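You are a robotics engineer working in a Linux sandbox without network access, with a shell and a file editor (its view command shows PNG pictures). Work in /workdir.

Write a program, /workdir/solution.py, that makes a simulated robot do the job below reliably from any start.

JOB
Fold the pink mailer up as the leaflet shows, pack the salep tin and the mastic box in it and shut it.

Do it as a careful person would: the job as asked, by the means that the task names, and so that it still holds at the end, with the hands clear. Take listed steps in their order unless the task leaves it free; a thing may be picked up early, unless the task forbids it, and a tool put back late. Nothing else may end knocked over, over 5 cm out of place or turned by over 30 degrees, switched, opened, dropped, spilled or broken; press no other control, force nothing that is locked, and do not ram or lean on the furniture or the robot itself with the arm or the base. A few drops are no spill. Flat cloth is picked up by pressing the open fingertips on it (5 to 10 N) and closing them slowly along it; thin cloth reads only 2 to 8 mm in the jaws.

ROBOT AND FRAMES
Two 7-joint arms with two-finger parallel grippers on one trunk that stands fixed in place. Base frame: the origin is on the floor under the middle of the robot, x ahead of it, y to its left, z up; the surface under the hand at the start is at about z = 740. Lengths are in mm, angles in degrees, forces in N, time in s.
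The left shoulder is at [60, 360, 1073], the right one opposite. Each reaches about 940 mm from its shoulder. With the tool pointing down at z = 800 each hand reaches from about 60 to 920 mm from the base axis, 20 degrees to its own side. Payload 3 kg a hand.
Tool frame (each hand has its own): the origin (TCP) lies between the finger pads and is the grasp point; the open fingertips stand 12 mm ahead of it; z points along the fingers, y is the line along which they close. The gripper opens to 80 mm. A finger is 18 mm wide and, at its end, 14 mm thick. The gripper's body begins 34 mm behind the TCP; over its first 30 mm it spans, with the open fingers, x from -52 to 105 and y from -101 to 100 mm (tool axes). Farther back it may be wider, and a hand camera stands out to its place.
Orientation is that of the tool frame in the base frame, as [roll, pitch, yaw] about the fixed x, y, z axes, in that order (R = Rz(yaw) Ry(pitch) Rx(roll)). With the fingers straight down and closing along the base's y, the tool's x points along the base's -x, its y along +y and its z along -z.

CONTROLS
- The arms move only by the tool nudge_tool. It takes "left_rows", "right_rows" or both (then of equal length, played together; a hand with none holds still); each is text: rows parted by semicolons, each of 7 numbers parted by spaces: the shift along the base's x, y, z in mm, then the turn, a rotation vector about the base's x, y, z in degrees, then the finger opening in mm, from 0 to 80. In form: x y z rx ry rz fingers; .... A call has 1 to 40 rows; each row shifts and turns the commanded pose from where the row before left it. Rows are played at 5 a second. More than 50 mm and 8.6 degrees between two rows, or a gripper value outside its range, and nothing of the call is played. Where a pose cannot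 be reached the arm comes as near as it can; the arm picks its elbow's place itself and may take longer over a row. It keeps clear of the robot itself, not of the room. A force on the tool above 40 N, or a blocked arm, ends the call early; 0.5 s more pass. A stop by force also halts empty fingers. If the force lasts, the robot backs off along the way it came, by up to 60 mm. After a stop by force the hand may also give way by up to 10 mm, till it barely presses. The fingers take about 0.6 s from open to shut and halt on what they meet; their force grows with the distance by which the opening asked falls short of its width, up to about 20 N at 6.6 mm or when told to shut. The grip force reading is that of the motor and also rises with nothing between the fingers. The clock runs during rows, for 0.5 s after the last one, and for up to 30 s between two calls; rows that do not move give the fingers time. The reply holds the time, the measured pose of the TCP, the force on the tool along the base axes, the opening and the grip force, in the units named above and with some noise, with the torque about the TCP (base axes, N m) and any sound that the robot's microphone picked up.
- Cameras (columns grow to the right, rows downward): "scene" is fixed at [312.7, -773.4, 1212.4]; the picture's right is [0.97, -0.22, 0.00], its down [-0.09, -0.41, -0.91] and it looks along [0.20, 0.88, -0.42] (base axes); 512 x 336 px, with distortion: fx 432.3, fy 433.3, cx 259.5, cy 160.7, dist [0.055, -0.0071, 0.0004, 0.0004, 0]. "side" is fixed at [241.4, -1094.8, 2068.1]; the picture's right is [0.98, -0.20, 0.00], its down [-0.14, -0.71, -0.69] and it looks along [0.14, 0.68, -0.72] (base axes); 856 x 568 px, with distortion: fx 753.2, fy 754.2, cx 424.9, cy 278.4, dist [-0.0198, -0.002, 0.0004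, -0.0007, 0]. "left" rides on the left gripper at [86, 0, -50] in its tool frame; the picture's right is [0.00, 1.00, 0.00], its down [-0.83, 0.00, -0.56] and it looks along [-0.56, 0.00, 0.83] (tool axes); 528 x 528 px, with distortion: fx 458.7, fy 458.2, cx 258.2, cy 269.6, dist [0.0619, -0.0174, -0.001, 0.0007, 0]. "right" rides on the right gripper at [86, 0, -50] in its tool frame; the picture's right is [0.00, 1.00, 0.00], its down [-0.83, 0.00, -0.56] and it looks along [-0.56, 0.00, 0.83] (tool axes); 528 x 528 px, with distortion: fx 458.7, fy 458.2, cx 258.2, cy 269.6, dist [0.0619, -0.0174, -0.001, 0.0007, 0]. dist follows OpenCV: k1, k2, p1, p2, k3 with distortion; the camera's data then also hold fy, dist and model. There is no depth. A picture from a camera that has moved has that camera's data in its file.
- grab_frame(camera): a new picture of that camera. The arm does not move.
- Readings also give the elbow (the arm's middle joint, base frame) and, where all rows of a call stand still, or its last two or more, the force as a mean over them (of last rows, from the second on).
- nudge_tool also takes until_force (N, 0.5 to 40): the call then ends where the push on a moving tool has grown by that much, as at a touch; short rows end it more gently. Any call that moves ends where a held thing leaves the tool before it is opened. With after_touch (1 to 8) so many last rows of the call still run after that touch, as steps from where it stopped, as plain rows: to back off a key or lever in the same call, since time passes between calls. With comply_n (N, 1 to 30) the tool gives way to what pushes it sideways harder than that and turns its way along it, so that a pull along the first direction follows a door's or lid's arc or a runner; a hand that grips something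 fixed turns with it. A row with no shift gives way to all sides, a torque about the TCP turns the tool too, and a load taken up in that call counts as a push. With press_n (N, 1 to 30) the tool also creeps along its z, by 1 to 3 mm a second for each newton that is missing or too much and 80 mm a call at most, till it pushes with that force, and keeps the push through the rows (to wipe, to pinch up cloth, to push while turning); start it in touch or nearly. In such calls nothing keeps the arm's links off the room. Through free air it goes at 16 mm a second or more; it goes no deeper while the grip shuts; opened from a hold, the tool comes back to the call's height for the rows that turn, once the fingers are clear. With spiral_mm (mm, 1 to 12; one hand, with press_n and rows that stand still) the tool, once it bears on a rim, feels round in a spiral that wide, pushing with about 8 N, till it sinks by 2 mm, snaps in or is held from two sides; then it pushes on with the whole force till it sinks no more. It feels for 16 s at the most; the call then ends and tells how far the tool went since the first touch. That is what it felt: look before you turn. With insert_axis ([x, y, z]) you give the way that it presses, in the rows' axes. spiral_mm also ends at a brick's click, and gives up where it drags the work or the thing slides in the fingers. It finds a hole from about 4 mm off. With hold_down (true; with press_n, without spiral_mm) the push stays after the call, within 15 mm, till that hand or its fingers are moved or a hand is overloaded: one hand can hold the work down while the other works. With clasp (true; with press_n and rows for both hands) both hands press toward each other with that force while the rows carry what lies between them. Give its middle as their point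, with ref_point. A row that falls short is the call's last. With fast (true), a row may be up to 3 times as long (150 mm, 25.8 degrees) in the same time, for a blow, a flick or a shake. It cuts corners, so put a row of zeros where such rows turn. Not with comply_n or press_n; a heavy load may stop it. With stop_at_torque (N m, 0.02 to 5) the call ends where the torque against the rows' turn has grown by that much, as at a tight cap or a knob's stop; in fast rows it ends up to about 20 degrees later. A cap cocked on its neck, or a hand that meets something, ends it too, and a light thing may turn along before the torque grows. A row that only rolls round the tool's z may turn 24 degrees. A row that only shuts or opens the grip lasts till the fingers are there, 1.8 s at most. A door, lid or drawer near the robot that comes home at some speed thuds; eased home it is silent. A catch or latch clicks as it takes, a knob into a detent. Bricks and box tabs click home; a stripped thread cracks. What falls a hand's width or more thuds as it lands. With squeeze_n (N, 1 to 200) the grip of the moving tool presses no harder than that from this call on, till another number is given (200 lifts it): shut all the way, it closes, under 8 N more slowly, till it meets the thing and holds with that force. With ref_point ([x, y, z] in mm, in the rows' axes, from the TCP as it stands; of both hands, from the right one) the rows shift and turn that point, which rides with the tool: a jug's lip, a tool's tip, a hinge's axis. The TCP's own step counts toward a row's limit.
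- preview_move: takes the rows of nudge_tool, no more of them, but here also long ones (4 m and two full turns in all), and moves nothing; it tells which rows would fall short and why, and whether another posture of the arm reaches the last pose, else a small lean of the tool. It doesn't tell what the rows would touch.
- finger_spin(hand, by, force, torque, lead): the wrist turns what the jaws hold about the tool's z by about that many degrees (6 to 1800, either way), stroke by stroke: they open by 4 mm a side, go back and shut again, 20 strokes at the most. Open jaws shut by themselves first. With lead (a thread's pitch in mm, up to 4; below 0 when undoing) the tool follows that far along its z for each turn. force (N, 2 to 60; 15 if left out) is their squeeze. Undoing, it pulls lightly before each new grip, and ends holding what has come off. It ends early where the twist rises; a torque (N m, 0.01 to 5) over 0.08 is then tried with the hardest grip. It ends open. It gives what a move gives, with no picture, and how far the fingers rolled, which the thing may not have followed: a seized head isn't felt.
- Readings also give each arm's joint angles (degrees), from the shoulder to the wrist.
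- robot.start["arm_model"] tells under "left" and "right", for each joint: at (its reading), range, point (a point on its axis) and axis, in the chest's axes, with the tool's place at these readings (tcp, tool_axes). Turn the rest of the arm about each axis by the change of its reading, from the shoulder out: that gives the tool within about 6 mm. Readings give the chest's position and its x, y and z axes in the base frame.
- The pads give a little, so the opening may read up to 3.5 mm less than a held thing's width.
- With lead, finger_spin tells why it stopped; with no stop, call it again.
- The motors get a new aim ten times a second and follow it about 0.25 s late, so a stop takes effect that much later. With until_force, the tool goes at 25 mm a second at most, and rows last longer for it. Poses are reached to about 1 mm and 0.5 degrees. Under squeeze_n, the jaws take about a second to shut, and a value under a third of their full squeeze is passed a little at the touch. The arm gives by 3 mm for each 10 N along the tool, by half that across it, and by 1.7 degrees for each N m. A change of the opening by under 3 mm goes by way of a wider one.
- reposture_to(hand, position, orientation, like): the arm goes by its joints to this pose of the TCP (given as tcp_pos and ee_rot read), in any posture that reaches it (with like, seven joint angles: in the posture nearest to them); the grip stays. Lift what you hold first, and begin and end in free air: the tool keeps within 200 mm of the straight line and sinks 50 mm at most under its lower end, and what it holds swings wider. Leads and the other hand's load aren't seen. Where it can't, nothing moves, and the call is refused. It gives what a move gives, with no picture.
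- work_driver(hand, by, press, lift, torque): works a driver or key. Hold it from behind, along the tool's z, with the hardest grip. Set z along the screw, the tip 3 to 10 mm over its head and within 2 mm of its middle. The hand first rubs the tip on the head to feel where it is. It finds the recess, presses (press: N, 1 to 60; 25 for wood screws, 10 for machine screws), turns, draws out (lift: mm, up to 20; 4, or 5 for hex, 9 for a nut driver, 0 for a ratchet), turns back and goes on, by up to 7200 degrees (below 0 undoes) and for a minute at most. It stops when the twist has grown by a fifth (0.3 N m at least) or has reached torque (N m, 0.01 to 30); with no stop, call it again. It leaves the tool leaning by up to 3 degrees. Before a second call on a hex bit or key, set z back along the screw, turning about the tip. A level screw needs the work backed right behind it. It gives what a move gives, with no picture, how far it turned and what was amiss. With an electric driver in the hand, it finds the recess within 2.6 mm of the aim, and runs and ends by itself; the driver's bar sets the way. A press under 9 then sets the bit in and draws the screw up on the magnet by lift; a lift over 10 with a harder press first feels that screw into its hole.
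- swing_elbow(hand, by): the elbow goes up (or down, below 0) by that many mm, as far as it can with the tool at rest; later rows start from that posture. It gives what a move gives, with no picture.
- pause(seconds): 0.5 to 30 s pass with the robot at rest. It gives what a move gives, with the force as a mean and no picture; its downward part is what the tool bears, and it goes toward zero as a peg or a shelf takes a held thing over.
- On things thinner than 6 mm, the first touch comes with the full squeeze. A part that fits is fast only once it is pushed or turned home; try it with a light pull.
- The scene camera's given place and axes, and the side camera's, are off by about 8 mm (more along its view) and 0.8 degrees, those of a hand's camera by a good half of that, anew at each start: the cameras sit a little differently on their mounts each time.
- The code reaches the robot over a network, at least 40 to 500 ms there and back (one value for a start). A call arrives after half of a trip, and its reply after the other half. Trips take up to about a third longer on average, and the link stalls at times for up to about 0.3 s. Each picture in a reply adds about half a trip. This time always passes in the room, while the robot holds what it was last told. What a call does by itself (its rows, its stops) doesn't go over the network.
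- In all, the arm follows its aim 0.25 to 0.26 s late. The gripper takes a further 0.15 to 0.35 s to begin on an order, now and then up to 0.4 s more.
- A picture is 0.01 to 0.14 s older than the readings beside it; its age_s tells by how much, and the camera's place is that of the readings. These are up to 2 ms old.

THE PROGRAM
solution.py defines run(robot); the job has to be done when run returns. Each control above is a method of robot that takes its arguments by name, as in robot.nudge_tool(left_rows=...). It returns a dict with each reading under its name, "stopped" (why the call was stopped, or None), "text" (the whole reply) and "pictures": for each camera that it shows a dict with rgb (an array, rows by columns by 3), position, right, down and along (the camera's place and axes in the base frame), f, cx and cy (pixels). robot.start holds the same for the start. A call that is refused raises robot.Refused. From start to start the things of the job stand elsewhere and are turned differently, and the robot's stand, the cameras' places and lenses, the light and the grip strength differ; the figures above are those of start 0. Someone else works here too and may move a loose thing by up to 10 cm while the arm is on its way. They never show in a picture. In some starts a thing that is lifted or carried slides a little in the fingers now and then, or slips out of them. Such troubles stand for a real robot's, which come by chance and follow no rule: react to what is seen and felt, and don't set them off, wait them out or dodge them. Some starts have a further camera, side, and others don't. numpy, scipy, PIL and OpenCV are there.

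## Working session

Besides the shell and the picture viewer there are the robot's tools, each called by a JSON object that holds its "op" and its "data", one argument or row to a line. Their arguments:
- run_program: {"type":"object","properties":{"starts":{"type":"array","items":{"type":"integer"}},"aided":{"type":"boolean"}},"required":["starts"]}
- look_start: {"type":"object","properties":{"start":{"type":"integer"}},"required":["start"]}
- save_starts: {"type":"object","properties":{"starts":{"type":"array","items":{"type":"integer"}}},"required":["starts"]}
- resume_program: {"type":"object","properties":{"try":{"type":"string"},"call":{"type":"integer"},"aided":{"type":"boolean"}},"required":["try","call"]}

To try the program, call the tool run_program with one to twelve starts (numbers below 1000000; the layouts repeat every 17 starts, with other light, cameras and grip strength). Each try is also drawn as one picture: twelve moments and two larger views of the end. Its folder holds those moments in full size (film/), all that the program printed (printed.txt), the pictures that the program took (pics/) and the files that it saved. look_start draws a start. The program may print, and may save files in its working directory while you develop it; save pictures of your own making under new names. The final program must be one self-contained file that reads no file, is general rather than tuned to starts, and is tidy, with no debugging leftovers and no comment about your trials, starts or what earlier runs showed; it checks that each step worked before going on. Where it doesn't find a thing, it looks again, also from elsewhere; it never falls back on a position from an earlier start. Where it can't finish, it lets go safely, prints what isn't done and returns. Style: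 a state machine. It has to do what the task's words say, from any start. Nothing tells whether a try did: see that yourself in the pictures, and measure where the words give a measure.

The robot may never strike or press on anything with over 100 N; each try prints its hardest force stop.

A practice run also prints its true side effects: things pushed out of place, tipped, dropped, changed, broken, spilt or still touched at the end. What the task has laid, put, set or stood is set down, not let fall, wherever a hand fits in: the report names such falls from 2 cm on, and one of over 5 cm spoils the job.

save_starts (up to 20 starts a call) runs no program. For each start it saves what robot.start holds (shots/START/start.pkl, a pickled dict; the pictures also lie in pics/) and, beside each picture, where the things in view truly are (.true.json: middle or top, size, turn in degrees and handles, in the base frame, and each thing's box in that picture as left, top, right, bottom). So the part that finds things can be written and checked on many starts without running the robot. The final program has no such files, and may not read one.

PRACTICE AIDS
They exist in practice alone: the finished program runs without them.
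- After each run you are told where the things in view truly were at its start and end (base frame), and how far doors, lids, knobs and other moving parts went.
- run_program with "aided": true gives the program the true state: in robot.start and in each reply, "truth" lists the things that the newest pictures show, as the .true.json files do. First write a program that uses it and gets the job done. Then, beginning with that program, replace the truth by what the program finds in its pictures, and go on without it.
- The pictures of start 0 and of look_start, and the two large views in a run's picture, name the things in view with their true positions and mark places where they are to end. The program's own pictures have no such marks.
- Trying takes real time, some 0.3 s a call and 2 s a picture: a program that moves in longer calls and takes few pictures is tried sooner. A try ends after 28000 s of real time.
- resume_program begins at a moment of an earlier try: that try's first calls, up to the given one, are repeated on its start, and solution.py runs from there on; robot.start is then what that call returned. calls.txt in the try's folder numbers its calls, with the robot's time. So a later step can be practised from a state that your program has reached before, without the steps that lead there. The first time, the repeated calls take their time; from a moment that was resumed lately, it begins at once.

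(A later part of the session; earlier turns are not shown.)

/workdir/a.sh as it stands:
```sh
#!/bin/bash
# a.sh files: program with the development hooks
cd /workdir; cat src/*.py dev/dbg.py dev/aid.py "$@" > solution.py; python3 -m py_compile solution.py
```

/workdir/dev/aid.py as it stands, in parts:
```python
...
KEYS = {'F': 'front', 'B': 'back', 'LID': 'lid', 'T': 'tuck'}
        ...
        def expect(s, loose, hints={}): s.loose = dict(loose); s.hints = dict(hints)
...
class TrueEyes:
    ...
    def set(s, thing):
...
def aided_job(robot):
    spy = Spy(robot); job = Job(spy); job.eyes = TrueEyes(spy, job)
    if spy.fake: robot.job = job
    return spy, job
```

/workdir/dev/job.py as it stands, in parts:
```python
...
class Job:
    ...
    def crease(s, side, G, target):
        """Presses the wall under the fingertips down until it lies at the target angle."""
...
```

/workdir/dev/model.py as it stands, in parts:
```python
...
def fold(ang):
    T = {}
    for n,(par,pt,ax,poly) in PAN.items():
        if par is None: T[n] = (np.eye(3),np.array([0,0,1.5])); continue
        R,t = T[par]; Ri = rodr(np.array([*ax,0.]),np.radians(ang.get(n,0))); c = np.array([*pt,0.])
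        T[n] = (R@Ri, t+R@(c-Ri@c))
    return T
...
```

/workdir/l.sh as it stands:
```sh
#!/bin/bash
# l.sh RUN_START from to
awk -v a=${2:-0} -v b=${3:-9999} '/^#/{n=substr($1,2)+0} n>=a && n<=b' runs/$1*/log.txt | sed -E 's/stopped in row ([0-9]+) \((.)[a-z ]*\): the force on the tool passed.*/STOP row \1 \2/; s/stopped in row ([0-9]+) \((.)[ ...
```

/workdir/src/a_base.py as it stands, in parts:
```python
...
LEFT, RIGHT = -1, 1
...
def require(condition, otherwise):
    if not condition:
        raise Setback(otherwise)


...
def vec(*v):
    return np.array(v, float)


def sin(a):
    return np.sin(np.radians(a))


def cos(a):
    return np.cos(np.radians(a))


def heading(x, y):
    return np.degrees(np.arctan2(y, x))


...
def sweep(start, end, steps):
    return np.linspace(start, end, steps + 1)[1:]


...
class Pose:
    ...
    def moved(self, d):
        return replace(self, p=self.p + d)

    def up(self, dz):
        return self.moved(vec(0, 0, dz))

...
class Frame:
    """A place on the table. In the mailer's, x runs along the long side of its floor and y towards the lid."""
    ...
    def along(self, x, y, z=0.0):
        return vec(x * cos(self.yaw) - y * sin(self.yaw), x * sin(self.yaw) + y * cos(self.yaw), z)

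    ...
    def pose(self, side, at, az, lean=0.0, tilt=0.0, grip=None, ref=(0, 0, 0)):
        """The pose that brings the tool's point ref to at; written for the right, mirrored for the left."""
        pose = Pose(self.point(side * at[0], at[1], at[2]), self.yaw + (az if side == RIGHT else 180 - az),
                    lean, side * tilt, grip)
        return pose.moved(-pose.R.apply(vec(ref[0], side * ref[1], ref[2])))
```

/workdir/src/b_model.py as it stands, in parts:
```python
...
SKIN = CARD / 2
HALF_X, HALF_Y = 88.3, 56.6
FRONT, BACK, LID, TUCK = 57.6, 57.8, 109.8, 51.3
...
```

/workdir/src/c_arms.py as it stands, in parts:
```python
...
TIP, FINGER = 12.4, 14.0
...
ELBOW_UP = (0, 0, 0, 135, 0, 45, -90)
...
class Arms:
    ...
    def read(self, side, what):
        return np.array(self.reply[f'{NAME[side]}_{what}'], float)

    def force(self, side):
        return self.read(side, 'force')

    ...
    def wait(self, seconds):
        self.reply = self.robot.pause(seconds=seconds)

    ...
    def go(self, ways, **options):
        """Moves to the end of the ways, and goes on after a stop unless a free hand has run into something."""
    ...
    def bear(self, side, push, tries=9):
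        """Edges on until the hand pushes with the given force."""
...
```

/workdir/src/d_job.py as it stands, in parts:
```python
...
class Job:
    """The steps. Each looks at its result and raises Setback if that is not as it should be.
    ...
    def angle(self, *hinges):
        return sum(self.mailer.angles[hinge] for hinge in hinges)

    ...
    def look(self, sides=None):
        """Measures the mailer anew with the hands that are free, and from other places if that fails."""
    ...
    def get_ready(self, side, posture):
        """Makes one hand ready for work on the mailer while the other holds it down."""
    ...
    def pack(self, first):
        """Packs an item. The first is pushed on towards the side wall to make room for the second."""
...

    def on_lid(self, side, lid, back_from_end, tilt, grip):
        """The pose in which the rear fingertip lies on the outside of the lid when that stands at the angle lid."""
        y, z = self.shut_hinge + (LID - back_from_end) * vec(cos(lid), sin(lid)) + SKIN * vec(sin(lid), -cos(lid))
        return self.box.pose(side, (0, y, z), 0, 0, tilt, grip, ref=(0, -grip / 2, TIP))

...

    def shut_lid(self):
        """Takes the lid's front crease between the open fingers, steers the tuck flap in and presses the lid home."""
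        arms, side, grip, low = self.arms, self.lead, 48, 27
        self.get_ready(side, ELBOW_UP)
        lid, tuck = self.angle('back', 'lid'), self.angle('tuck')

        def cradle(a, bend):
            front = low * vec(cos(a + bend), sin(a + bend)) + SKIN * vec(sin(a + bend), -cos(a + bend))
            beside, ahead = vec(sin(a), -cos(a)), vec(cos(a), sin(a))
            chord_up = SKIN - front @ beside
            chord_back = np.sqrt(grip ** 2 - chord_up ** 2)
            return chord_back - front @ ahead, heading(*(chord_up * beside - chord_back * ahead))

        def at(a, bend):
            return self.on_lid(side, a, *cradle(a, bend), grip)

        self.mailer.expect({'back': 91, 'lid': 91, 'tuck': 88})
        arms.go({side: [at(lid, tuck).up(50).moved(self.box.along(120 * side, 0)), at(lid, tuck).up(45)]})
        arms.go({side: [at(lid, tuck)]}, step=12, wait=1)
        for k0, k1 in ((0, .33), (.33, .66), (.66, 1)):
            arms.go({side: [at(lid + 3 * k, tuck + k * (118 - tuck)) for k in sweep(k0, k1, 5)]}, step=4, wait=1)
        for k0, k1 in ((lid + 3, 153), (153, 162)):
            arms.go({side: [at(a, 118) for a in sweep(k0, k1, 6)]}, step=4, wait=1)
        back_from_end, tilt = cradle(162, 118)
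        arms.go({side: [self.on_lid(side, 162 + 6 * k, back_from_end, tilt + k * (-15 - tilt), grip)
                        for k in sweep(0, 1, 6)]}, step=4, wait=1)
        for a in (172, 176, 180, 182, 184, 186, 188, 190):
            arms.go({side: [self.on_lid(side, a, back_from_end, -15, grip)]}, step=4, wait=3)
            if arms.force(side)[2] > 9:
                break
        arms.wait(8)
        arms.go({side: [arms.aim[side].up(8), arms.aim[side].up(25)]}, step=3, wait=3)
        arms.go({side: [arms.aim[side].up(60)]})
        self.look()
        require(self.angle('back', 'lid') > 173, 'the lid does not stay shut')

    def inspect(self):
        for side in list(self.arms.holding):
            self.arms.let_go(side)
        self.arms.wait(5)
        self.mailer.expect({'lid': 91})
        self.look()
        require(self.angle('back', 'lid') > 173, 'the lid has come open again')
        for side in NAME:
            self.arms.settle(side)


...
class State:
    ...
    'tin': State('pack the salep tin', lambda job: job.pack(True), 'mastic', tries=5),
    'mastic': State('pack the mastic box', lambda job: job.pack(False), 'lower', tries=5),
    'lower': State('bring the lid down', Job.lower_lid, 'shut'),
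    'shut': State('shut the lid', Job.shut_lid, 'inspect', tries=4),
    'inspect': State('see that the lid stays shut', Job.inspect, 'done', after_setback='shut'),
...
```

{"op": "run_program", "data": {
  "starts": [15,4,2,13],
  "aided": true
}}

```text
start 15: the program ran to its end; ended at 952 s after 452 calls; force stops 1, the hardest at 40 N; side effects: none; picture: runs/055_start15/film.png
truly, at the start (base frame, mm): pink mailer middle [599.0, 77.0, 741.0], turned 180.0 degrees; salep tin middle [537.0, 322.0, 748.0], turned 17.0 degrees; pink mailer inside top [599.0, 73.0, 743.0], turned 180.0 degrees; mastic box middle [590.0, -238.0, 748.0], turned 162.0 degrees; pink mailer tuck flap middle [598.0, -173.0, 741.0], turned to -0.0 degrees (shut 90.0, open 0.0); pink mailer lid middle [598.0, -93.0, 741.0], turned to -0.0 degrees (shut 90.0, open 0.0); pink mailer right lid wing middle [500.0, -93.0, 741.0], turned to 0.0 degrees (shut 90.0, open 0.0); pink mailer back wall middle [599.0, -9.0, 741.0], turned to -0.0 degrees (shut 90.0, open 0.0); pink mailer left lid wing middle [697.0, -94.0, 741.0], turned to 0.0 degrees (shut 90.0, open 0.0); pink mailer right front ear middle [489.0, 161.0, 741.0], turned to -0.0 degrees (shut 90.0, open 0.0); pink mailer right back ear middle [489.0, -7.0, 741.0], turned to 0.0 degrees (shut 90.0, open 0.0); pink mailer front wall middle [599.0, 162.0, 741.0], turned to 0.0 degrees (shut 90.0, open 0.0); pink mailer left back ear middle [709.0, -8.0, 741.0], turned to 0.0 degrees (shut 90.0, open 0.0); pink mailer right outer wall middle [482.0, 77.0, 741.0], turned to -0.0 degrees (shut 90.0, open 0.0); pink mailer right wall top middle [449.0, 77.0, 741.0], turned to 0.0 degrees (shut 90.0,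 open 0.0); pink mailer right inner wall middle [417.0, 77.0, 741.0], turned to 0.0 degrees (shut 90.0, open 0.0)
truly, at the end (base frame, mm): pink mailer middle [548.0, -64.0, 741.0], turned -89.0 degrees; salep tin middle [552.0, -31.0, 751.0], turned 2.0 degrees; pink mailer inside top [552.0, -64.0, 743.0], turned -89.0 degrees; mastic box middle [552.0, -84.0, 751.0], turned -179.0 degrees; pink mailer right wall top middle [550.0, -149.0, 800.0], turned to 86.4 degrees (shut 90.0, open 0.0); pink mailer right outer wall middle [550.0, -153.0, 771.0], turned to 89.5 degrees (shut 90.0, open 0.0); pink mailer right front ear middle [516.0, -150.0, 771.0], turned to 89.5 degrees (shut 90.0, open 0.0); pink mailer right inner wall middle [550.0, -146.0, 771.0], turned to 92.9 degrees (shut 90.0, open 0.0); pink mailer right lid wing middle [556.0, -141.0, 776.0], turned to 89.2 degrees (shut 90.0, open 0.0); pink mailer right back ear middle [584.0, -149.0, 771.0], turned to 89.4 degrees (shut 90.0, open 0.0); pink mailer lid middle [554.0, -64.0, 797.0], turned to 97.4 degrees (shut 90.0, open 0.0); pink mailer tuck flap middle [497.0, -66.0, 770.0], turned to 81.3 degrees (shut 90.0, open 0.0); pink mailer front wall middle [489.0, -66.0, 770.0], turned to 85.9 degrees (shut 90.0, open 0.0); pink mailer back wall middle [607.0, -63.0, 771.0], turned to 84.9 degrees (shut 90.0, open 0.0); pink mailer left wall top middle [546.0, 21.0, 800.0], turned to 83.0 degrees (shut 90.0, open 0.0); pink mailer left outer wall middle [545.0, 24.0, 771.0], turned to 89.5 degrees (shut 90.0, open 0.0)
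truly, parts that move: pink mailer tuck flap turns from 90 (shut) to 0 (open) degrees: -0 at the start, -24.8 to 116.4 on the way, 81.3 at the end; pink mailer lid turns from 90 (shut) to 0 (open) degrees: -0 at the start, -40.9 to 97.5 on the way, 97.4 at the end; pink mailer right lid wing turns from 90 (shut) to 0 (open) degrees: 0 at the start, 0 to 152.4 on the way, 89.2 at the end; pink mailer back wall turns from 90 (shut) to 0 (open) degrees: -0 at the start, -0.1 to 148.7 on the way, 84.9 at the end; pink mailer left lid wing turns from 90 (shut) to 0 (open) degrees: 0 at the start, 0 to 154.5 on the way, 89.9 at the end; pink mailer right front ear turns from 90 (shut) to 0 (open) degrees: -0 at the start, -27.4 to 145.4 on the way, 89.5 at the end; pink mailer right back ear turns from 90 (shut) to 0 (open) degrees: 0 at the start, -30.1 to 143.1 on the way, 89.4 at the end; pink mailer front wall turns from 90 (shut) to 0 (open) degrees: 0 at the start, 0 to 147.8 on the way, 85.9 at the end
The mailer is folded, packed and shut.

start 4: the program ran to its end; ended at 1135 s after 563 calls; force stops 1, the hardest at 40 N; side effects: none; picture: runs/055_start4/film.png
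truly, at the start (base frame, mm): pink mailer middle [564.0, 6.0, 741.0], turned -46.0 degrees; salep tin middle [504.0, 283.0, 748.0], turned -65.0 degrees; pink mailer inside top [567.0, 9.0, 743.0], turned -46.0 degrees; mastic box middle [443.0, -236.0, 748.0], turned 41.0 degrees; pink mailer right front ear middle [580.0, -131.0, 741.0], turned to -0.0 degrees (shut 90.0, open 0.0); pink mailer front wall middle [503.0, -53.0, 741.0], turned to 0.0 degrees (shut 90.0, open 0.0); pink mailer right outer wall middle [646.0, -78.0, 741.0], turned to -0.0 degrees (shut 90.0, open 0.0); pink mailer right wall top middle [668.0, -101.0, 741.0], turned to 0.0 degrees (shut 90.0, open 0.0); pink mailer left lid wing middle [617.0, 196.0, 741.0], turned to 0.0 degrees (shut 90.0, open 0.0); pink mailer right inner wall middle [691.0, -124.0, 741.0], turned to 0.0 degrees (shut 90.0, open 0.0); pink mailer left back ear middle [547.0, 144.0, 741.0], turned to 0.0 degrees (shut 90.0, open 0.0); pink mailer left inner wall middle [437.0, 136.0, 741.0], turned to 0.0 degrees (shut 90.0, open 0.0); pink mailer left wall top middle [459.0, 113.0, 741.0], turned to 0.0 degrees (shut 90.0, open 0.0); pink mailer left outer wall middle [482.0, 90.0, 741.0], turned to -0.0 degrees (shut 90.0, open 0.0); pink mailer lid middle [685.0, 125.0, 741.0], turned to -0.0 degrees (shut 90.0, open 0.0); pink mailer back wall middle [625.0, 66.0, 741.0], turned to -0.0 degrees (shut 90.0, open 0.0)
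truly, at the end (base frame, mm): pink mailer middle [549.0, 56.0, 741.0], turned -87.0 degrees; salep tin middle [554.0, 89.0, 751.0], turned 3.0 degrees; pink mailer inside top [553.0, 57.0, 743.0], turned -87.0 degrees; mastic box middle [554.0, 35.0, 751.0], turned 2.0 degrees; pink mailer left lid wing middle [551.0, 133.0, 816.0], turned to 91.9 degrees (shut 90.0, open 0.0); pink mailer left wall top middle [546.0, 142.0, 800.0], turned to 86.2 degrees (shut 90.0, open 0.0); pink mailer left outer wall middle [546.0, 145.0, 771.0], turned to 89.5 degrees (shut 90.0, open 0.0); pink mailer left back ear middle [580.0, 143.0, 772.0], turned to 89.4 degrees (shut 90.0, open 0.0); pink mailer left inner wall middle [546.0, 138.0, 771.0], turned to 93.1 degrees (shut 90.0, open 0.0); pink mailer left front ear middle [512.0, 140.0, 771.0], turned to 89.5 degrees (shut 90.0, open 0.0); pink mailer tuck flap middle [499.0, 54.0, 869.0], turned to 29.5 degrees (shut 90.0, open 0.0); pink mailer lid middle [568.0, 57.0, 832.0], turned to 58.8 degrees (shut 90.0, open 0.0); pink mailer back wall middle [609.0, 59.0, 771.0], turned to 84.1 degrees (shut 90.0, open 0.0); pink mailer front wall middle [491.0, 54.0, 770.0], turned to 86.3 degrees (shut 90.0, open 0.0); pink mailer right lid wing middle [558.0, -21.0, 816.0], turned to 87.9 degrees (shut 90.0, open 0.0); pink mailer right wall top middle [553.0, -29.0, 800.0], turned to 85.8 degrees (shut 90.0, open 0.0)
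truly, parts that move: pink mailer right front ear turns from 90 (shut) to 0 (open) degrees: -0 at the start, -27.7 to 145 on the way, 89.5 at the end; pink mailer front wall turns from 90 (shut) to 0 (open) degrees: 0 at the start, 0 to 148.1 on the way, 86.3 at the end; pink mailer right outer wall turns from 90 (shut) to 0 (open) degrees: -0 at the start, -0.9 to 90.4 on the way, 89.5 at the end; pink mailer right wall top turns from 90 (shut) to 0 (open) degrees: 0 at the start, -1.6 to 97.9 on the way, 85.8 at the end; pink mailer left lid wing turns from 90 (shut) to 0 (open) degrees: 0 at the start, 0 to 160.5 on the way, 91.9 at the end; pink mailer right inner wall turns from 90 (shut) to 0 (open) degrees: 0 at the start, -1.2 to 108.3 on the way, 93.5 at the end; pink mailer left back ear turns from 90 (shut) to 0 (open) degrees: 0 at the start, -30.4 to 142.6 on the way, 89.4 at the end; pink mailer left inner wall turns from 90 (shut) to 0 (open) degrees: 0 at the start, -0.3 to 110.4 on the way, 93.1 at the end
Could not shut the lid: the lid does not stay shut.
Could not shut the lid: the lid does not stay shut.
Could not shut the lid: the lid does not stay shut.
Could not shut the lid: the lid does not stay shut.
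Not done: shut the lid; see that the lid stays shut.

start 2: the program ran to its end; ended at 1077 s after 440 calls; force stops 0; side effects: none; picture: runs/055_start2/film.png
truly, at the start (base frame, mm): pink mailer middle [635.0, 32.0, 741.0], turned 173.0 degrees; salep tin middle [743.0, 387.0, 748.0], turned 138.0 degrees; pink mailer inside top [635.0, 29.0, 743.0], turned 173.0 degrees; mastic box middle [591.0, -413.0, 748.0], turned -172.0 degrees; pink mailer tuck flap middle [605.0, -215.0, 741.0], turned to -0.0 degrees (shut 90.0, open 0.0); pink mailer lid middle [615.0, -136.0, 741.0], turned to -0.0 degrees (shut 90.0, open 0.0); pink mailer left lid wing middle [712.0, -149.0, 741.0], turned to 0.0 degrees (shut 90.0, open 0.0); pink mailer right lid wing middle [517.0, -125.0, 741.0], turned to 0.0 degrees (shut 90.0, open 0.0); pink mailer back wall middle [625.0, -53.0, 741.0], turned to -0.0 degrees (shut 90.0, open 0.0); pink mailer left back ear middle [734.0, -64.0, 741.0], turned to 0.0 degrees (shut 90.0, open 0.0); pink mailer right back ear middle [516.0, -38.0, 741.0], turned to 0.0 degrees (shut 90.0, open 0.0); pink mailer right front ear middle [536.0, 129.0, 741.0], turned to -0.0 degrees (shut 90.0, open 0.0); pink mailer front wall middle [645.0, 117.0, 741.0], turned to 0.0 degrees (shut 90.0, open 0.0); pink mailer left outer wall middle [752.0, 18.0, 741.0], turned to -0.0 degrees (shut 90.0, open 0.0); pink mailer left wall top middle [784.0, 14.0, 741.0], turned to 0.0 degrees (shut 90.0, open 0.0); pink mailer right outer wall middle [518.0, 47.0, 741.0], turned to -0.0 degrees (shut 90.0, open 0.0)
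truly, at the end (base frame, mm): pink mailer middle [547.0, -65.0, 741.0], turned -90.0 degrees; salep tin middle [551.0, -32.0, 751.0], turned 180.0 degrees; pink mailer inside top [551.0, -65.0, 743.0], turned -90.0 degrees; mastic box middle [553.0, -86.0, 751.0], turned 180.0 degrees; pink mailer right wall top middle [547.0, -150.0, 800.0], turned to 84.9 degrees (shut 90.0, open 0.0); pink mailer right outer wall middle [547.0, -154.0, 771.0], turned to 89.5 degrees (shut 90.0, open 0.0); pink mailer right front ear middle [513.0, -150.0, 771.0], turned to 89.5 degrees (shut 90.0, open 0.0); pink mailer right inner wall middle [547.0, -147.0, 772.0], turned to 94.4 degrees (shut 90.0, open 0.0); pink mailer right back ear middle [582.0, -150.0, 772.0], turned to 89.4 degrees (shut 90.0, open 0.0); pink mailer right lid wing middle [555.0, -142.0, 776.0], turned to 91.2 degrees (shut 90.0, open 0.0); pink mailer lid middle [555.0, -65.0, 797.0], turned to 98.4 degrees (shut 90.0, open 0.0); pink mailer tuck flap middle [497.0, -65.0, 770.0], turned to 80.1 degrees (shut 90.0, open 0.0); pink mailer front wall middle [489.0, -65.0, 770.0], turned to 86.0 degrees (shut 90.0, open 0.0); pink mailer back wall middle [607.0, -65.0, 771.0], turned to 83.9 degrees (shut 90.0, open 0.0); pink mailer left wall top middle [548.0, 20.0, 800.0], turned to 86.3 degrees (shut 90.0, open 0.0); pink mailer left outer wall middle [548.0, 23.0, 771.0], turned to 89.5 degrees (shut 90.0, open 0.0)
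truly, parts that move: pink mailer tuck flap turns from 90 (shut) to 0 (open) degrees: -0 at the start, -24.6 to 114.4 on the way, 80.1 at the end; pink mailer lid turns from 90 (shut) to 0 (open) degrees: -0 at the start, -41.9 to 98.6 on the way, 98.4 at the end; pink mailer left lid wing turns from 90 (shut) to 0 (open) degrees: 0 at the start, 0 to 151 on the way, 88.9 at the end; pink mailer right lid wing turns from 90 (shut) to 0 (open) degrees: 0 at the start, 0 to 158 on the way, 91.2 at the end; pink mailer back wall turns from 90 (shut) to 0 (open) degrees: -0 at the start, -0.1 to 148.7 on the way, 83.9 at the end; pink mailer left back ear turns from 90 (shut) to 0 (open) degrees: 0 at the start, -29.7 to 142.8 on the way, 89.4 at the end; pink mailer right back ear turns from 90 (shut) to 0 (open) degrees: 0 at the start, -29.7 to 142 on the way, 89.4 at the end; pink mailer right front ear turns from 90 (shut) to 0 (open) degrees: -0 at the start, -27.8 to 144.1 on the way, 89.5 at the end
The mailer is folded, packed and shut.

start 13: the program ran to its end; ended at 1154 s after 550 calls; force stops 1, the hardest at 40 N; side effects: none; picture: runs/055_start13/film.png
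truly, at the start (base frame, mm): pink mailer middle [570.0, 213.0, 741.0], turned -97.0 degrees; salep tin middle [495.0, 503.0, 748.0], turned -112.0 degrees; pink mailer inside top [574.0, 212.0, 743.0], turned -97.0 degrees; mastic box middle [473.0, -193.0, 748.0], turned -170.0 degrees; pink mailer right inner wall middle [548.0, 33.0, 741.0], turned to 0.0 degrees (shut 90.0, open 0.0); pink mailer left front ear middle [500.0, 332.0, 741.0], turned to -0.0 degrees (shut 90.0, open 0.0); pink mailer right wall top middle [552.0, 64.0, 741.0], turned to 0.0 degrees (shut 90.0, open 0.0); pink mailer front wall middle [485.0, 223.0, 741.0], turned to 0.0 degrees (shut 90.0, open 0.0); pink mailer right outer wall middle [556.0, 96.0, 741.0], turned to -0.0 degrees (shut 90.0, open 0.0); pink mailer right front ear middle [473.0, 114.0, 741.0], turned to -0.0 degrees (shut 90.0, open 0.0); pink mailer left outer wall middle [584.0, 330.0, 741.0], turned to -0.0 degrees (shut 90.0, open 0.0); pink mailer left wall top middle [588.0, 362.0, 741.0], turned to 0.0 degrees (shut 90.0, open 0.0); pink mailer left inner wall middle [592.0, 393.0, 741.0], turned to 0.0 degrees (shut 90.0, open 0.0); pink mailer right back ear middle [640.0, 94.0, 741.0], turned to 0.0 degrees (shut 90.0, open 0.0); pink mailer left back ear middle [667.0, 312.0, 741.0], turned to 0.0 degrees (shut 90.0, open 0.0); pink mailer back wall middle [655.0, 203.0, 741.0], turned to -0.0 degrees (shut 90.0, open 0.0)
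truly, at the end (base frame, mm): pink mailer middle [531.0, -59.0, 741.0], turned -94.0 degrees; salep tin middle [536.0, -25.0, 751.0], turned -3.0 degrees; pink mailer inside top [535.0, -60.0, 743.0], turned -94.0 degrees; mastic box middle [534.0, -81.0, 751.0], turned 176.0 degrees; pink mailer right lid wing middle [531.0, -136.0, 818.0], turned to 90.4 degrees (shut 90.0, open 0.0); pink mailer right wall top middle [525.0, -144.0, 800.0], turned to 88.3 degrees (shut 90.0, open 0.0); pink mailer right outer wall middle [525.0, -148.0, 771.0], turned to 89.5 degrees (shut 90.0, open 0.0); pink mailer right back ear middle [560.0, -146.0, 772.0], turned to 89.4 degrees (shut 90.0, open 0.0); pink mailer right inner wall middle [525.0, -141.0, 771.0], turned to 91.0 degrees (shut 90.0, open 0.0); pink mailer right front ear middle [492.0, -142.0, 771.0], turned to 89.5 degrees (shut 90.0, open 0.0); pink mailer tuck flap middle [482.0, -56.0, 866.0], turned to 43.3 degrees (shut 90.0, open 0.0); pink mailer lid middle [550.0, -61.0, 834.0], turned to 57.0 degrees (shut 90.0, open 0.0); pink mailer back wall middle [590.0, -63.0, 771.0], turned to 84.2 degrees (shut 90.0, open 0.0); pink mailer front wall middle [472.0, -56.0, 770.0], turned to 86.2 degrees (shut 90.0, open 0.0); pink mailer left lid wing middle [541.0, 18.0, 818.0], turned to 88.4 degrees (shut 90.0, open 0.0); pink mailer left wall top middle [536.0, 26.0, 800.0], turned to 83.6 degrees (shut 90.0, open 0.0)
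truly, parts that move: pink mailer right inner wall turns from 90 (shut) to 0 (open) degrees: 0 at the start, -0.3 to 110.8 on the way, 91 at the end; pink mailer left front ear turns from 90 (shut) to 0 (open) degrees: -0 at the start, -27.8 to 144.4 on the way, 89.5 at the end; pink mailer right wall top turns from 90 (shut) to 0 (open) degrees: 0 at the start, -0.7 to 98 on the way, 88.3 at the end; pink mailer front wall turns from 90 (shut) to 0 (open) degrees: 0 at the start, 0 to 148.3 on the way, 86.2 at the end; pink mailer right outer wall turns from 90 (shut) to 0 (open) degrees: -0 at the start, -0.7 to 90.4 on the way, 89.5 at the end; pink mailer right front ear turns from 90 (shut) to 0 (open) degrees: -0 at the start, -27.8 to 144.4 on the way, 89.5 at the end; pink mailer left outer wall turns from 90 (shut) to 0 (open) degrees: -0 at the start, -0.5 to 90.4 on the way, 89.5 at the end; pink mailer left wall top turns from 90 (shut) to 0 (open) degrees: 0 at the start, -1.5 to 97.7 on the way, 83.6 at the end
Could not shut the lid: the lid does not stay shut.
Could not shut the lid: the lid does not stay shut.
Could not shut the lid: the lid does not stay shut.
Could not shut the lid: the lid does not stay shut.
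Not done: shut the lid; see that the lid stays shut.
```

```bash
cd /workdir; for r in 055_start15 055_start4 055_start13; do echo $r; W=200 ./l.sh $r | grep -E " (shut_lid|lower_lid) |STOP|FAIL" | sed -E 's/ (lfe|rfe|lbe|rbe|lo|lt|li|ro|rt|ri|F|lw|rw)=-?[0-9]+//g' | head -38 | cut -c1-140; done
```

```text
055_start15
80 push_over L[-0.7 -119.7 29.1] f[0.0 -0.2 -0.4] g29 | | m 600 75 y179 STOP row 5 r
419 lower_lid R[-0.4 77.3 169.3] f[0.9 1.0 0.0] g80 | B=84 LID=-18 T=54 | m 546 -64 y-89 
420 lower_lid R[-0.6 -56.0 104.3] f[-0.5 1.1 1.7] g80 | LID=77 T=54 | m 546 -64 y-89 
421 lower_lid R[-0.5 -22.3 205.2] f[-0.1 -0.9 -0.4] g80 | B=91 LID=43 T=54 | m 546 -64 y-89 
426 shut_lid R[-1.1 -23.2 184.5] f[0.7 0.9 -0.1] g47 | B=91 LID=43 T=54 | m 546 -64 y-89 
427 shut_lid R[-0.5 -22.7 140.2] f[0.4 -0.5 -0.7] g47 | B=91 LID=43 T=54 | m 546 -64 y-89 
428 shut_lid R[-1.0 -22.4 133.0] f[-0.7 -1.6 1.5] g48 | B=91 LID=46 T=67 | m 546 -64 y-89 
429 shut_lid R[-0.7 -17.8 124.8] f[0.2 -3.2 2.0] g48 | B=91 LID=51 T=83 | m 546 -64 y-89 
430 shut_lid R[-0.6 -10.9 118.0] f[2.5 -4.1 2.4] g48 | B=85 LID=58 T=96 | m 547 -64 y-89 
431 shut_lid R[-0.7 -23.8 97.8] f[0.8 -2.9 2.2] g48 | B=85 LID=74 T=93 | m 547 -64 y-89 
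432 shut_lid R[-1.4 -29.0 85.6] f[1.5 -4.6 1.3] g48 | LID=82 T=91 | m 547 -64 y-89 
433 shut_lid R[-1.3 -24.5 92.9] f[0.7 0.8 4.4] g48 | B=85 LID=83 T=91 | m 548 -64 y-89 
434 shut_lid R[-1.2 -25.1 89.1] f[0.7 -0.3 3.5] g47 | B=85 LID=88 T=89 | m 548 -64 y-89 
435 shut_lid R[-1.1 -25.6 84.3] f[0.7 -0.3 3.1] g48 | B=85 LID=93 T=85 | m 548 -64 y-89 
436 shut_lid R[-1.2 -26.0 80.5] f[0.2 -0.0 2.1] g48 | B=85 LID=97 T=82 | m 548 -64 y-89 
437 shut_lid R[-1.1 -26.0 79.3] f[1.7 -0.9 4.8] g47 | B=85 LID=98 T=81 | m 548 -64 y-89 
438 shut_lid R[-1.4 -25.6 79.0] f[0.6 -3.6 9.4] g47 | B=85 LID=98 T=81 | m 548 -64 y-89 
439 shut_lid | B=85 LID=98 T=81 | m 548 -64 y-89 
440 shut_lid R[-1.0 -25.0 100.4] f[-0.4 -0.5 -0.6] g48 | B=85 LID=98 T=81 | m 548 -64 y-89 
441 shut_lid R[-0.8 -25.6 161.4] f[0.4 -0.6 -0.7] g48 | B=85 LID=98 T=81 | m 548 -64 y-89 
055_start4
414 lower_lid L[1.2 80.1 169.4] f[-0.1 0.1 0.0] g80 | B=84 LID=-17 T=52 | m 512 56 y-86 
415 lower_lid L[0.9 -53.9 103.9] f[-1.0 1.2 2.3] g79 | LID=77 T=52 | m 511 56 y-86 
416 lower_lid L[1.0 -19.4 204.8] f[0.2 0.7 -0.6] g80 | B=91 LID=43 T=52 | m 511 56 y-86 
421 shut_lid L[2.9 -21.1 185.3] f[-0.7 -0.8 -0.2] g47 | B=91 LID=43 T=52 | m 512 56 y-86 
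422 shut_lid L[0.9 -22.2 140.9] f[0.5 0.9 1.0] g47 | B=91 LID=43 T=52 | m 512 56 y-86 
423 shut_lid L[1.9 -21.5 133.5] f[-0.8 -0.4 1.2] g48 | B=91 LID=45 T=68 | m 512 56 y-86 
424 shut_lid L[1.5 -17.4 125.1] f[0.2 -2.4 2.3] g48 | B=91 LID=53 T=79 | m 512 56 y-86 
425 shut_lid L[1.1 -12.1 117.5] f[-1.6 -4.5 2.8] g49 | B=84 LID=64 T=80 | m 514 56 y-88 
426 shut_lid L[2.0 -26.3 97.6] f[-2.1 -2.3 0.8] g48 | B=84 LID=79 T=74 | m 516 56 y-89 
427 shut_lid L[1.6 -34.0 88.0] f[-1.3 -6.1 7.8] g48 | LID=87 T=53 | m 518 55 y-90 
428 shut_lid L[1.4 -27.2 92.3] f[-0.4 0.0 2.4] g48 | B=84 LID=85 T=54 | m 518 55 y-90 
429 shut_lid L[1.4 -27.5 88.8] f[-0.5 -0.5 4.3] g47 | B=84 LID=89 T=44 | m 518 55 y-90 
430 shut_lid L[1.6 -27.7 86.6] f[-2.4 -0.6 7.5] g47 | LID=90 T=35 | m 518 55 y-90 
431 shut_lid L[1.6 -27.9 84.1] f[-1.4 -1.9 11.4] g46 | LID=92 T=24 | m 518 55 y-90 
432 shut_lid | LID=93 T=20 | m 518 55 y-90 
433 shut_lid L[1.4 -28.9 104.9] f[0.3 0.5 0.4] g48 | LID=75 T=40 | m 518 55 y-90 
434 shut_lid L[0.9 -28.0 164.2] f[-0.3 0.4 -0.4] g48 | B=85 LID=58 T=40 | m 518 55 y-90 
458 shut_lid L[2.3 -29.7 177.8] f[-0.8 0.5 -0.1] g48 | B=85 LID=57 T=40 | m 525 55 y-86 
459 shut_lid L[2.3 -31.0 133.5] f[-0.6 -1.0 -0.1] g48 | LID=59 T=40 | m 525 55 y-86 
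460 shut_lid L[2.5 -30.7 124.8] f[-0.4 0.1 0.7] g48 | LID=61 T=51 | m 525 55 y-86 
461 shut_lid L[2.0 -25.7 115.6] f[0.9 -1.5 1.2] g48 | B=85 LID=63 T=73 | m 525 55 y-86 
462 shut_lid L[1.1 -26.7 109.2] f[1.5 0.1 0.7] g48 | LID=72 T=57 | m 533 54 y-88 STOP row 6 r
467 shut_lid L[-0.3 -25.0 107.1] f[1.5 -2.9 1.8] g48 | LID=71 T=65 | m 534 54 y-87 
468 shut_lid L[0.2 -31.2 97.6] f[-0.1 -1.8 0.9] g48 | LID=78 T=66 | m 535 55 y-87 
469 shut_lid L[0.7 -37.1 86.7] f[0.7 -3.7 4.2] g48 | LID=85 T=59 | m 535 55 y-88 
470 shut_lid L[1.1 -30.9 91.7] f[0.3 0.7 -0.1] g48 | LID=87 T=53 | m 535 55 y-88 
471 shut_lid L[0.9 -31.4 88.9] f[0.4 0.4 4.2] g47 | LID=89 T=44 | m 535 55 y-88 
472 shut_lid L[1.1 -31.9 86.5] f[-0.2 -0.9 6.8] g47 | LID=91 T=34 | m 535 55 y-88 
473 shut_lid L[1.0 -31.8 83.6] f[-1.8 -1.6 11.2] g46 | LID=93 T=19 | m 535 55 y-88 
474 shut_lid | LID=94 T=14 | m 535 55 y-88 
475 shut_lid L[0.3 -32.7 104.0] f[0.2 0.5 1.3] g48 | LID=77 T=33 | m 535 55 y-88 
476 shut_lid L[0.7 -31.1 163.4] f[-0.5 -0.5 -0.9] g48 | B=84 LID=59 T=34 | m 535 55 y-88 
501 shut_lid L[1.0 -31.0 178.8] f[-0.7 -0.4 -0.4] g48 | B=84 LID=58 T=34 | m 537 56 y-87 
502 shut_lid L[1.7 -31.4 134.2] f[0.6 0.6 -0.5] g48 | LID=60 T=34 | m 537 56 y-87 
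503 shut_lid L[0.6 -33.0 124.4] f[0.4 1.0 0.8] g48 | LID=63 T=45 | m 537 56 y-87 
504 shut_lid L[0.8 -27.6 114.6] f[0.1 -2.0 0.2] g48 | LID=68 T=58 | m 537 56 y-87 
505 shut_lid L[0.7 -21.3 106.6] f[-0.4 -4.9 2.7] g48 | B=84 LID=75 T=63 | m 541 55 y-89 
506 shut_lid L[0.8 -26.4 97.5] f[0.6 -3.3 1.6] g48 | LID=81 T=59 | m 542 55 y-90 
055_start13
52 bear R[-7.7 30.0 17.9] f[0.0 0.3 0.4] g79 | m 579 55 y-174 STOP row 4 r
406 lower_lid R[0.7 76.1 170.4] f[-0.3 -0.1 0.3] g79 | B=84 LID=-16 T=51 | m 511 -56 y-93 
407 lower_lid R[-0.7 -55.1 105.3] f[0.6 1.5 0.8] g79 | LID=76 T=51 | m 510 -57 y-93 
408 lower_lid R[-0.9 -22.1 204.2] f[-0.0 0.1 0.5] g79 | B=91 LID=42 T=51 | m 510 -57 y-93 
413 shut_lid R[0.6 -22.1 187.2] f[0.0 -0.2 -0.2] g47 | B=91 LID=42 T=51 | m 510 -57 y-93 
414 shut_lid R[0.0 -20.8 142.7] f[-0.2 -0.3 0.0] g47 | B=91 LID=42 T=51 | m 510 -57 y-93 
415 shut_lid R[-0.4 -20.8 134.9] f[0.8 -0.4 1.0] g47 | B=91 LID=46 T=61 | m 510 -57 y-93 
416 shut_lid R[0.2 -17.9 127.4] f[0.5 -1.8 1.4] g48 | B=91 LID=54 T=69 | m 511 -57 y-93 
417 shut_lid R[-0.1 -8.1 118.2] f[-0.3 0.2 1.2] g47 | B=84 LID=68 T=57 | m 511 -57 y-93 
418 shut_lid R[-0.7 -22.2 98.7] f[-0.1 0.9 1.2] g47 | B=84 LID=83 T=57 | m 511 -57 y-93 
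419 shut_lid R[-0.4 -27.6 87.4] f[1.5 -0.2 5.5] g47 | LID=91 T=34 | m 511 -57 y-93 
420 shut_lid R[-0.5 -22.6 93.5] f[-0.6 -0.6 2.1] g47 | B=84 LID=83 T=46 | m 511 -57 y-93 
421 shut_lid R[-0.4 -23.6 89.4] f[-2.2 1.9 2.2] g47 | B=84 LID=88 T=46 | m 511 -57 y-93 
422 shut_lid R[-0.3 -23.9 87.4] f[-1.3 1.3 6.7] g47 | B=84 LID=89 T=41 | m 511 -57 y-93 
423 shut_lid R[-0.3 -23.9 84.9] f[0.2 -1.2 10.3] g46 | B=84 LID=91 T=29 | m 511 -57 y-93 
424 shut_lid | B=84 LID=92 T=27 | m 511 -57 y-93 
425 shut_lid R[0.3 -24.3 105.5] f[-0.7 1.5 -0.9] g48 | B=85 LID=73 T=43 | m 511 -57 y-93 
426 shut_lid R[0.8 -23.8 165.9] f[0.2 -0.6 0.5] g47 | B=85 LID=57 T=43 | m 511 -57 y-93 
451 shut_lid R[0.2 -32.4 179.3] f[0.7 0.8 -0.1] g47 | B=85 LID=57 T=43 | m 512 -58 y-93 
452 shut_lid R[0.7 -31.4 134.2] f[0.2 0.4 -0.9] g47 | LID=58 T=43 | m 512 -58 y-93 
453 shut_lid R[0.8 -31.7 125.8] f[0.2 -0.3 -0.2] g47 | LID=60 T=52 | m 512 -58 y-93 
454 shut_lid R[0.0 -26.0 117.3] f[0.1 -1.6 1.6] g47 | LID=63 T=70 | m 512 -58 y-93 
455 shut_lid R[0.3 -16.4 109.3] f[-0.1 -0.2 0.9] g47 | B=84 LID=76 T=57 | m 514 -58 y-92 
456 shut_lid R[-0.2 -23.8 98.6] f[0.1 -0.8 0.7] g47 | B=84 LID=83 T=57 | m 514 -58 y-92 
457 shut_lid R[-0.1 -28.8 87.7] f[-0.2 -0.1 5.0] g47 | LID=91 T=35 | m 514 -58 y-92 
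458 shut_lid R[-0.2 -23.3 93.5] f[0.2 0.8 2.2] g47 | B=84 LID=84 T=46 | m 514 -58 y-92 
459 shut_lid R[-0.3 -24.0 89.1] f[-0.4 -1.5 2.7] g47 | B=84 LID=88 T=46 | m 514 -58 y-92 
460 shut_lid R[-0.0 -24.2 87.8] f[-1.2 -0.1 5.4] g47 | B=84 LID=89 T=42 | m 514 -58 y-92 
461 shut_lid R[0.1 -24.3 84.7] f[0.6 -2.3 10.5] g46 | B=84 LID=92 T=29 | m 514 -58 y-92 
462 shut_lid | B=84 LID=92 T=27 | m 514 -58 y-92 
463 shut_lid R[0.2 -24.7 105.6] f[1.0 0.0 1.0] g47 | B=84 LID=74 T=43 | m 514 -58 y-92 
464 shut_lid R[0.2 -25.3 165.5] f[0.8 -0.5 -0.3] g47 | B=84 LID=57 T=43 | m 514 -58 y-92 
490 shut_lid R[2.1 -30.4 179.1] f[-1.0 0.2 0.1] g47 | B=84 LID=57 T=43 | m 518 -58 y-93 
491 shut_lid R[0.1 -30.6 134.3] f[-1.5 -0.5 0.1] g47 | LID=58 T=43 | m 518 -58 y-93 
492 shut_lid R[0.4 -30.4 126.9] f[-0.3 -0.6 0.0] g47 | LID=60 T=51 | m 518 -58 y-93 
493 shut_lid R[0.8 -26.0 117.7] f[0.2 -2.1 0.1] g47 | LID=64 T=67 | m 518 -58 y-93 
494 shut_lid R[0.4 -17.5 110.0] f[1.1 -3.2 1.5] g48 | B=84 LID=74 T=62 | m 520 -58 y-92 
495 shut_lid R[0.2 -23.5 99.2] f[-0.9 -3.6 1.2] g48 | B=84 LID=82 T=60 | m 520 -58 y-92 
```

```bash
cd /workdir && W=170 ./l.sh 055_start13 395 407 | sed -E 's/ (lfe|rfe|lbe|rbe|lo|lt|li|ro|rt|ri)=-?[0-9]+//g'; python3 - <<'E'
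s=open('src/d_job.py').read()
a=s.index("    def on_lid(self"); b=s.index("    def inspect(self")
s=s[:a]+'''    def shut_lid(self):
        """Pushes the lid over with the rear finger while the front finger bends the tuck flap and steers it in."""
        arms, side = self.arms, self.lead
        self.get_ready(side, ELBOW_UP)
        box, hinge = self.box, vec(HALF_Y - 1, BACK + SKIN)

        def push(lid, from_end, tilt, grip):
            y, z = hinge + (LID - from_end) * vec(cos(lid), sin(lid)) + SKIN * vec(sin(lid), -cos(lid))
            return box.pose(side, (0, y, z), 0, 0, tilt, grip, ref=(0, -grip / 2, TIP))

        def cradle(lid, tuck, on_tuck, grip):
            """As push, with the front fingertip on the tuck flap, on_tuck from its crease."""
            under = on_tuck * sin(tuck) - SKIN * cos(tuck) + SKIN
            behind = np.sqrt(grip ** 2 - under ** 2)
            from_end = behind - on_tuck * cos(tuck) - SKIN * sin(tuck)
            return lid, from_end, lid - 180 + heading(behind, under), grip

        def through(*marks, steps):
            return [np.array([np.interp(k, range(len(marks)), column) for column in zip(*marks)])
                    for k in sweep(0, len(marks) - 1, steps)]

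        start, tuck = self.angle('back', 'lid') - 10, self.angle('tuck')
        ready = push(start, 15, -28, 80)
        self.mailer.expect({'back': 90, 'lid': 91, 'tuck': 88})
        arms.go({side: [ready.up(70).moved(box.along(120 * side, -40)), ready.up(60).moved(box.along(0, 5)), ready]},
                step=25, wait=1)
        arms.go({side: [push(*mark, 80) for mark in through((start, 15, -28), (90, 22, -28), (132, 36, -26), steps=18)]},
                step=8, wait=1)
        for mark in through((132, tuck - 6, 43, 76), (136, 114, 41, 55), steps=6):
            arms.go({side: [push(*cradle(*mark))]}, step=4, wait=1)
        for a, b in (((136, 114, 41), (149, 116, 39)), ((149, 116, 39), (158, 114, 29)), ((158, 114, 29), (166, 106, 15))):
            arms.go({side: [push(*cradle(*mark, 55)) for mark in through(a, b, steps=5)]}, step=4, wait=1)
        arms.go({side: [push(*mark, 55) for mark in through(cradle(166, 106, 15, 55)[:3], (168, 45, -20), (170, 28, -20), steps=10)]},
                step=4, wait=1)
        for lid in range(172, 192, 2):
            arms.go({side: [push(lid, 28, -15, 55)]}, step=4, wait=3)
            if arms.force(side)[2] > (9 if lid > 177 else 6):
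                break
        arms.wait(8)
        arms.go({side: [arms.aim[side].up(8), arms.aim[side].up(25)]}, step=3, wait=3)
        arms.go({side: [arms.aim[side].up(60)]})
        self.look()
        require(self.angle('back', 'lid') > 173, 'the lid does not stay shut')

'''+s[b:]
s=s.replace("""lambda job: job.pack(False), 'lower', tries=5),
    'lower': State('bring the lid down', Job.lower_lid, 'shut'),
""","""lambda job: job.pack(False), 'shut', tries=5),
""")
open('src/d_job.py','w').write(s)
E
cat >> dev/aid.py <<'E'
def resumed(robot, lead, holder=None, **angles):
    spy, job = aided_job(robot); job.lead = lead; job.flat_place = Frame(570, 0, 0)
    base = dict(F=86, B=84, LID=-17, T=50, **{k+n: 90 for k in 'lr' for n in ('fe', 'be', 'o', 't', 'i', 'w')})
    job.mailer.angles.update({KEYS[k]: v for k, v in {**base, **angles}.items()})
    job.eyes.set(job.mailer)
    if holder:
        job.arms.holding[holder] = vec(0, 0, -14) + job.box.along(-2*holder, 0); job.arms.bear(holder, job.arms.holding[holder])
    return spy, job
E
cat > dev/y2.py <<'E'
def run(robot):
    spy, job = resumed(robot, RIGHT, LEFT)
    try: job.shut_lid()
    except Setback as e: print(e)
E
./a.sh dev/y2.py; python3 - <<'E'
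import numpy as np
exec(open('/workdir/src/a_base.py').read().split('"""',2)[2]); SKIN=1.5; LID=109.8; hinge=vec(55.6,59.3)
def cradle(lid, tuck, on_tuck, grip):
    under = on_tuck * sin(tuck) - SKIN * cos(tuck) + SKIN
    behind = np.sqrt(grip ** 2 - under ** 2)
    from_end = behind - on_tuck * cos(tuck) - SKIN * sin(tuck)
    return lid, from_end, lid - 180 + heading(behind, under), grip
for m in ((132,56,42.7,72.5),(133.3,67,42.3,69),(134,80,42,65.5),(136,114,41,55),(149,116,39,55),(158,114,29,55),(166,106,15,55)):
    a,p,t,g=cradle(*m); r=hinge+(LID-p)*vec(cos(a),sin(a))+SKIN*vec(sin(a),-cos(a)); f=r-g*vec(cos(t),sin(t)); fold=hinge+LID*vec(cos(a),sin(a)); tip=fold+51.3*vec(cos(a+m[1]),sin(a+m[1]))
    print(m,'p %.0f tilt %.0f'%(p,t),'rear',r.round(),'front',f.round(),'outer corner',(f-14*vec(cos(t),sin(t))).round(),'fold',fold.round(),'tip',tip.round(),'height %.0f'%((fold-r)@vec(-sin(t),cos(t))))
E
```

```text
395 settle L[-388.0 7.9 230.5] f[0.2 0.4 -0.5] g80 | F=86 B=84 LID=-16 T=51 lw=88 rw=91 | m 510 -56 y-93 
396 settle L[-387.3 7.3 230.2] f[-0.4 0.4 0.5] g80 | F=86 B=84 LID=-16 T=51 lw=88 rw=91 | m 510 -56 y-93 
397 hold_down L[-99.3 -31.6 93.5] f[0.5 -0.6 -0.6] g0 | F=86 B=84 LID=-16 T=51 lw=88 rw=91 | m 510 -56 y-93 
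398 hold L[-99.0 -31.5 70.7] f[0.8 -0.2 -0.9] g0 | F=86 B=84 LID=-16 lw=88 rw=91 | m 510 -56 y-93 
399 bear L[-98.9 -31.3 68.1] f[0.3 0.1 3.4] g0 | F=86 B=84 LID=-16 lw=88 rw=91 | m 510 -56 y-93 
400 bear L[-98.3 -31.1 68.0] f[-1.6 -2.2 10.7] g0 | F=86 B=84 LID=-16 lw=88 rw=91 | m 510 -56 y-93 
401 bear L[-98.2 -31.0 67.9] f[-1.3 -1.4 12.7] g0 | F=86 B=84 LID=-16 lw=88 rw=91 | m 510 -56 y-93 
402 look R[273.2 47.2 231.6] f[0.5 0.3 -0.2] g79 | F=86 B=84 LID=-16 lw=88 | m 510 -56 y-93 
403 views_from R[169.1 19.6 230.1] f[-0.1 0.5 0.5] g79 | F=86 B=84 LID=-16 lw=88 rw=91 | m 510 -56 y-93 
404 views_from | F=86 B=84 LID=-16 lw=88 rw=91 | m 510 -56 y-93 right
405 settle R[272.1 46.2 231.0] f[-0.4 0.4 -0.9] g79 | F=86 B=84 LID=-16 lw=88 | m 510 -56 y-93 
406 lower_lid R[0.7 76.1 170.4] f[-0.3 -0.1 0.3] g79 | F=86 B=84 LID=-16 T=51 lw=88 rw=91 | m 511 -56 y-93 
407 lower_lid R[-0.7 -55.1 105.3] f[0.6 1.5 0.8] g79 | F=86 LID=76 T=51 lw=89 rw=90 | m 510 -57 y-93 
(132, 56, 42.7, 72.5) p 38 tilt -18 rear [  9. 114.] front [-60. 136.] outer corner [-74. 141.] fold [-18. 141.] tip [-69. 134.] height 17
(133.3, 67, 42.3, 69) p 38 tilt -11 rear [  8. 112.] front [-60. 126.] outer corner [-74. 129.] fold [-20. 139.] tip [-68. 121.] height 21
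(134, 80, 42, 65.5) p 41 tilt -5 rear [  9. 110.] front [-56. 116.] outer corner [-70. 117.] fold [-21. 138.] tip [-63. 110.] height 26
(136, 114, 41, 55) p 54 tilt 2 rear [16. 99.] front [-39.  98.] outer corner [-53.  97.] fold [-23. 136.] tip [-41.  87.] height 37
(149, 116, 39, 55) p 56 tilt 12 rear [10. 88.] front [-43.  77.] outer corner [-57.  74.] fold [-39. 116.] tip [-43.  65.] height 37
(158, 114, 29, 55) p 57 tilt 9 rear [ 8. 80.] front [-47.  71.] outer corner [-61.  69.] fold [-46. 100.] tip [-44.  49.] height 29
(166, 106, 15, 55) p 55 tilt 3 rear [ 3. 74.] front [-52.  71.] outer corner [-66.  70.] fold [-51.  86.] tip [-49.  35.] height 15
```

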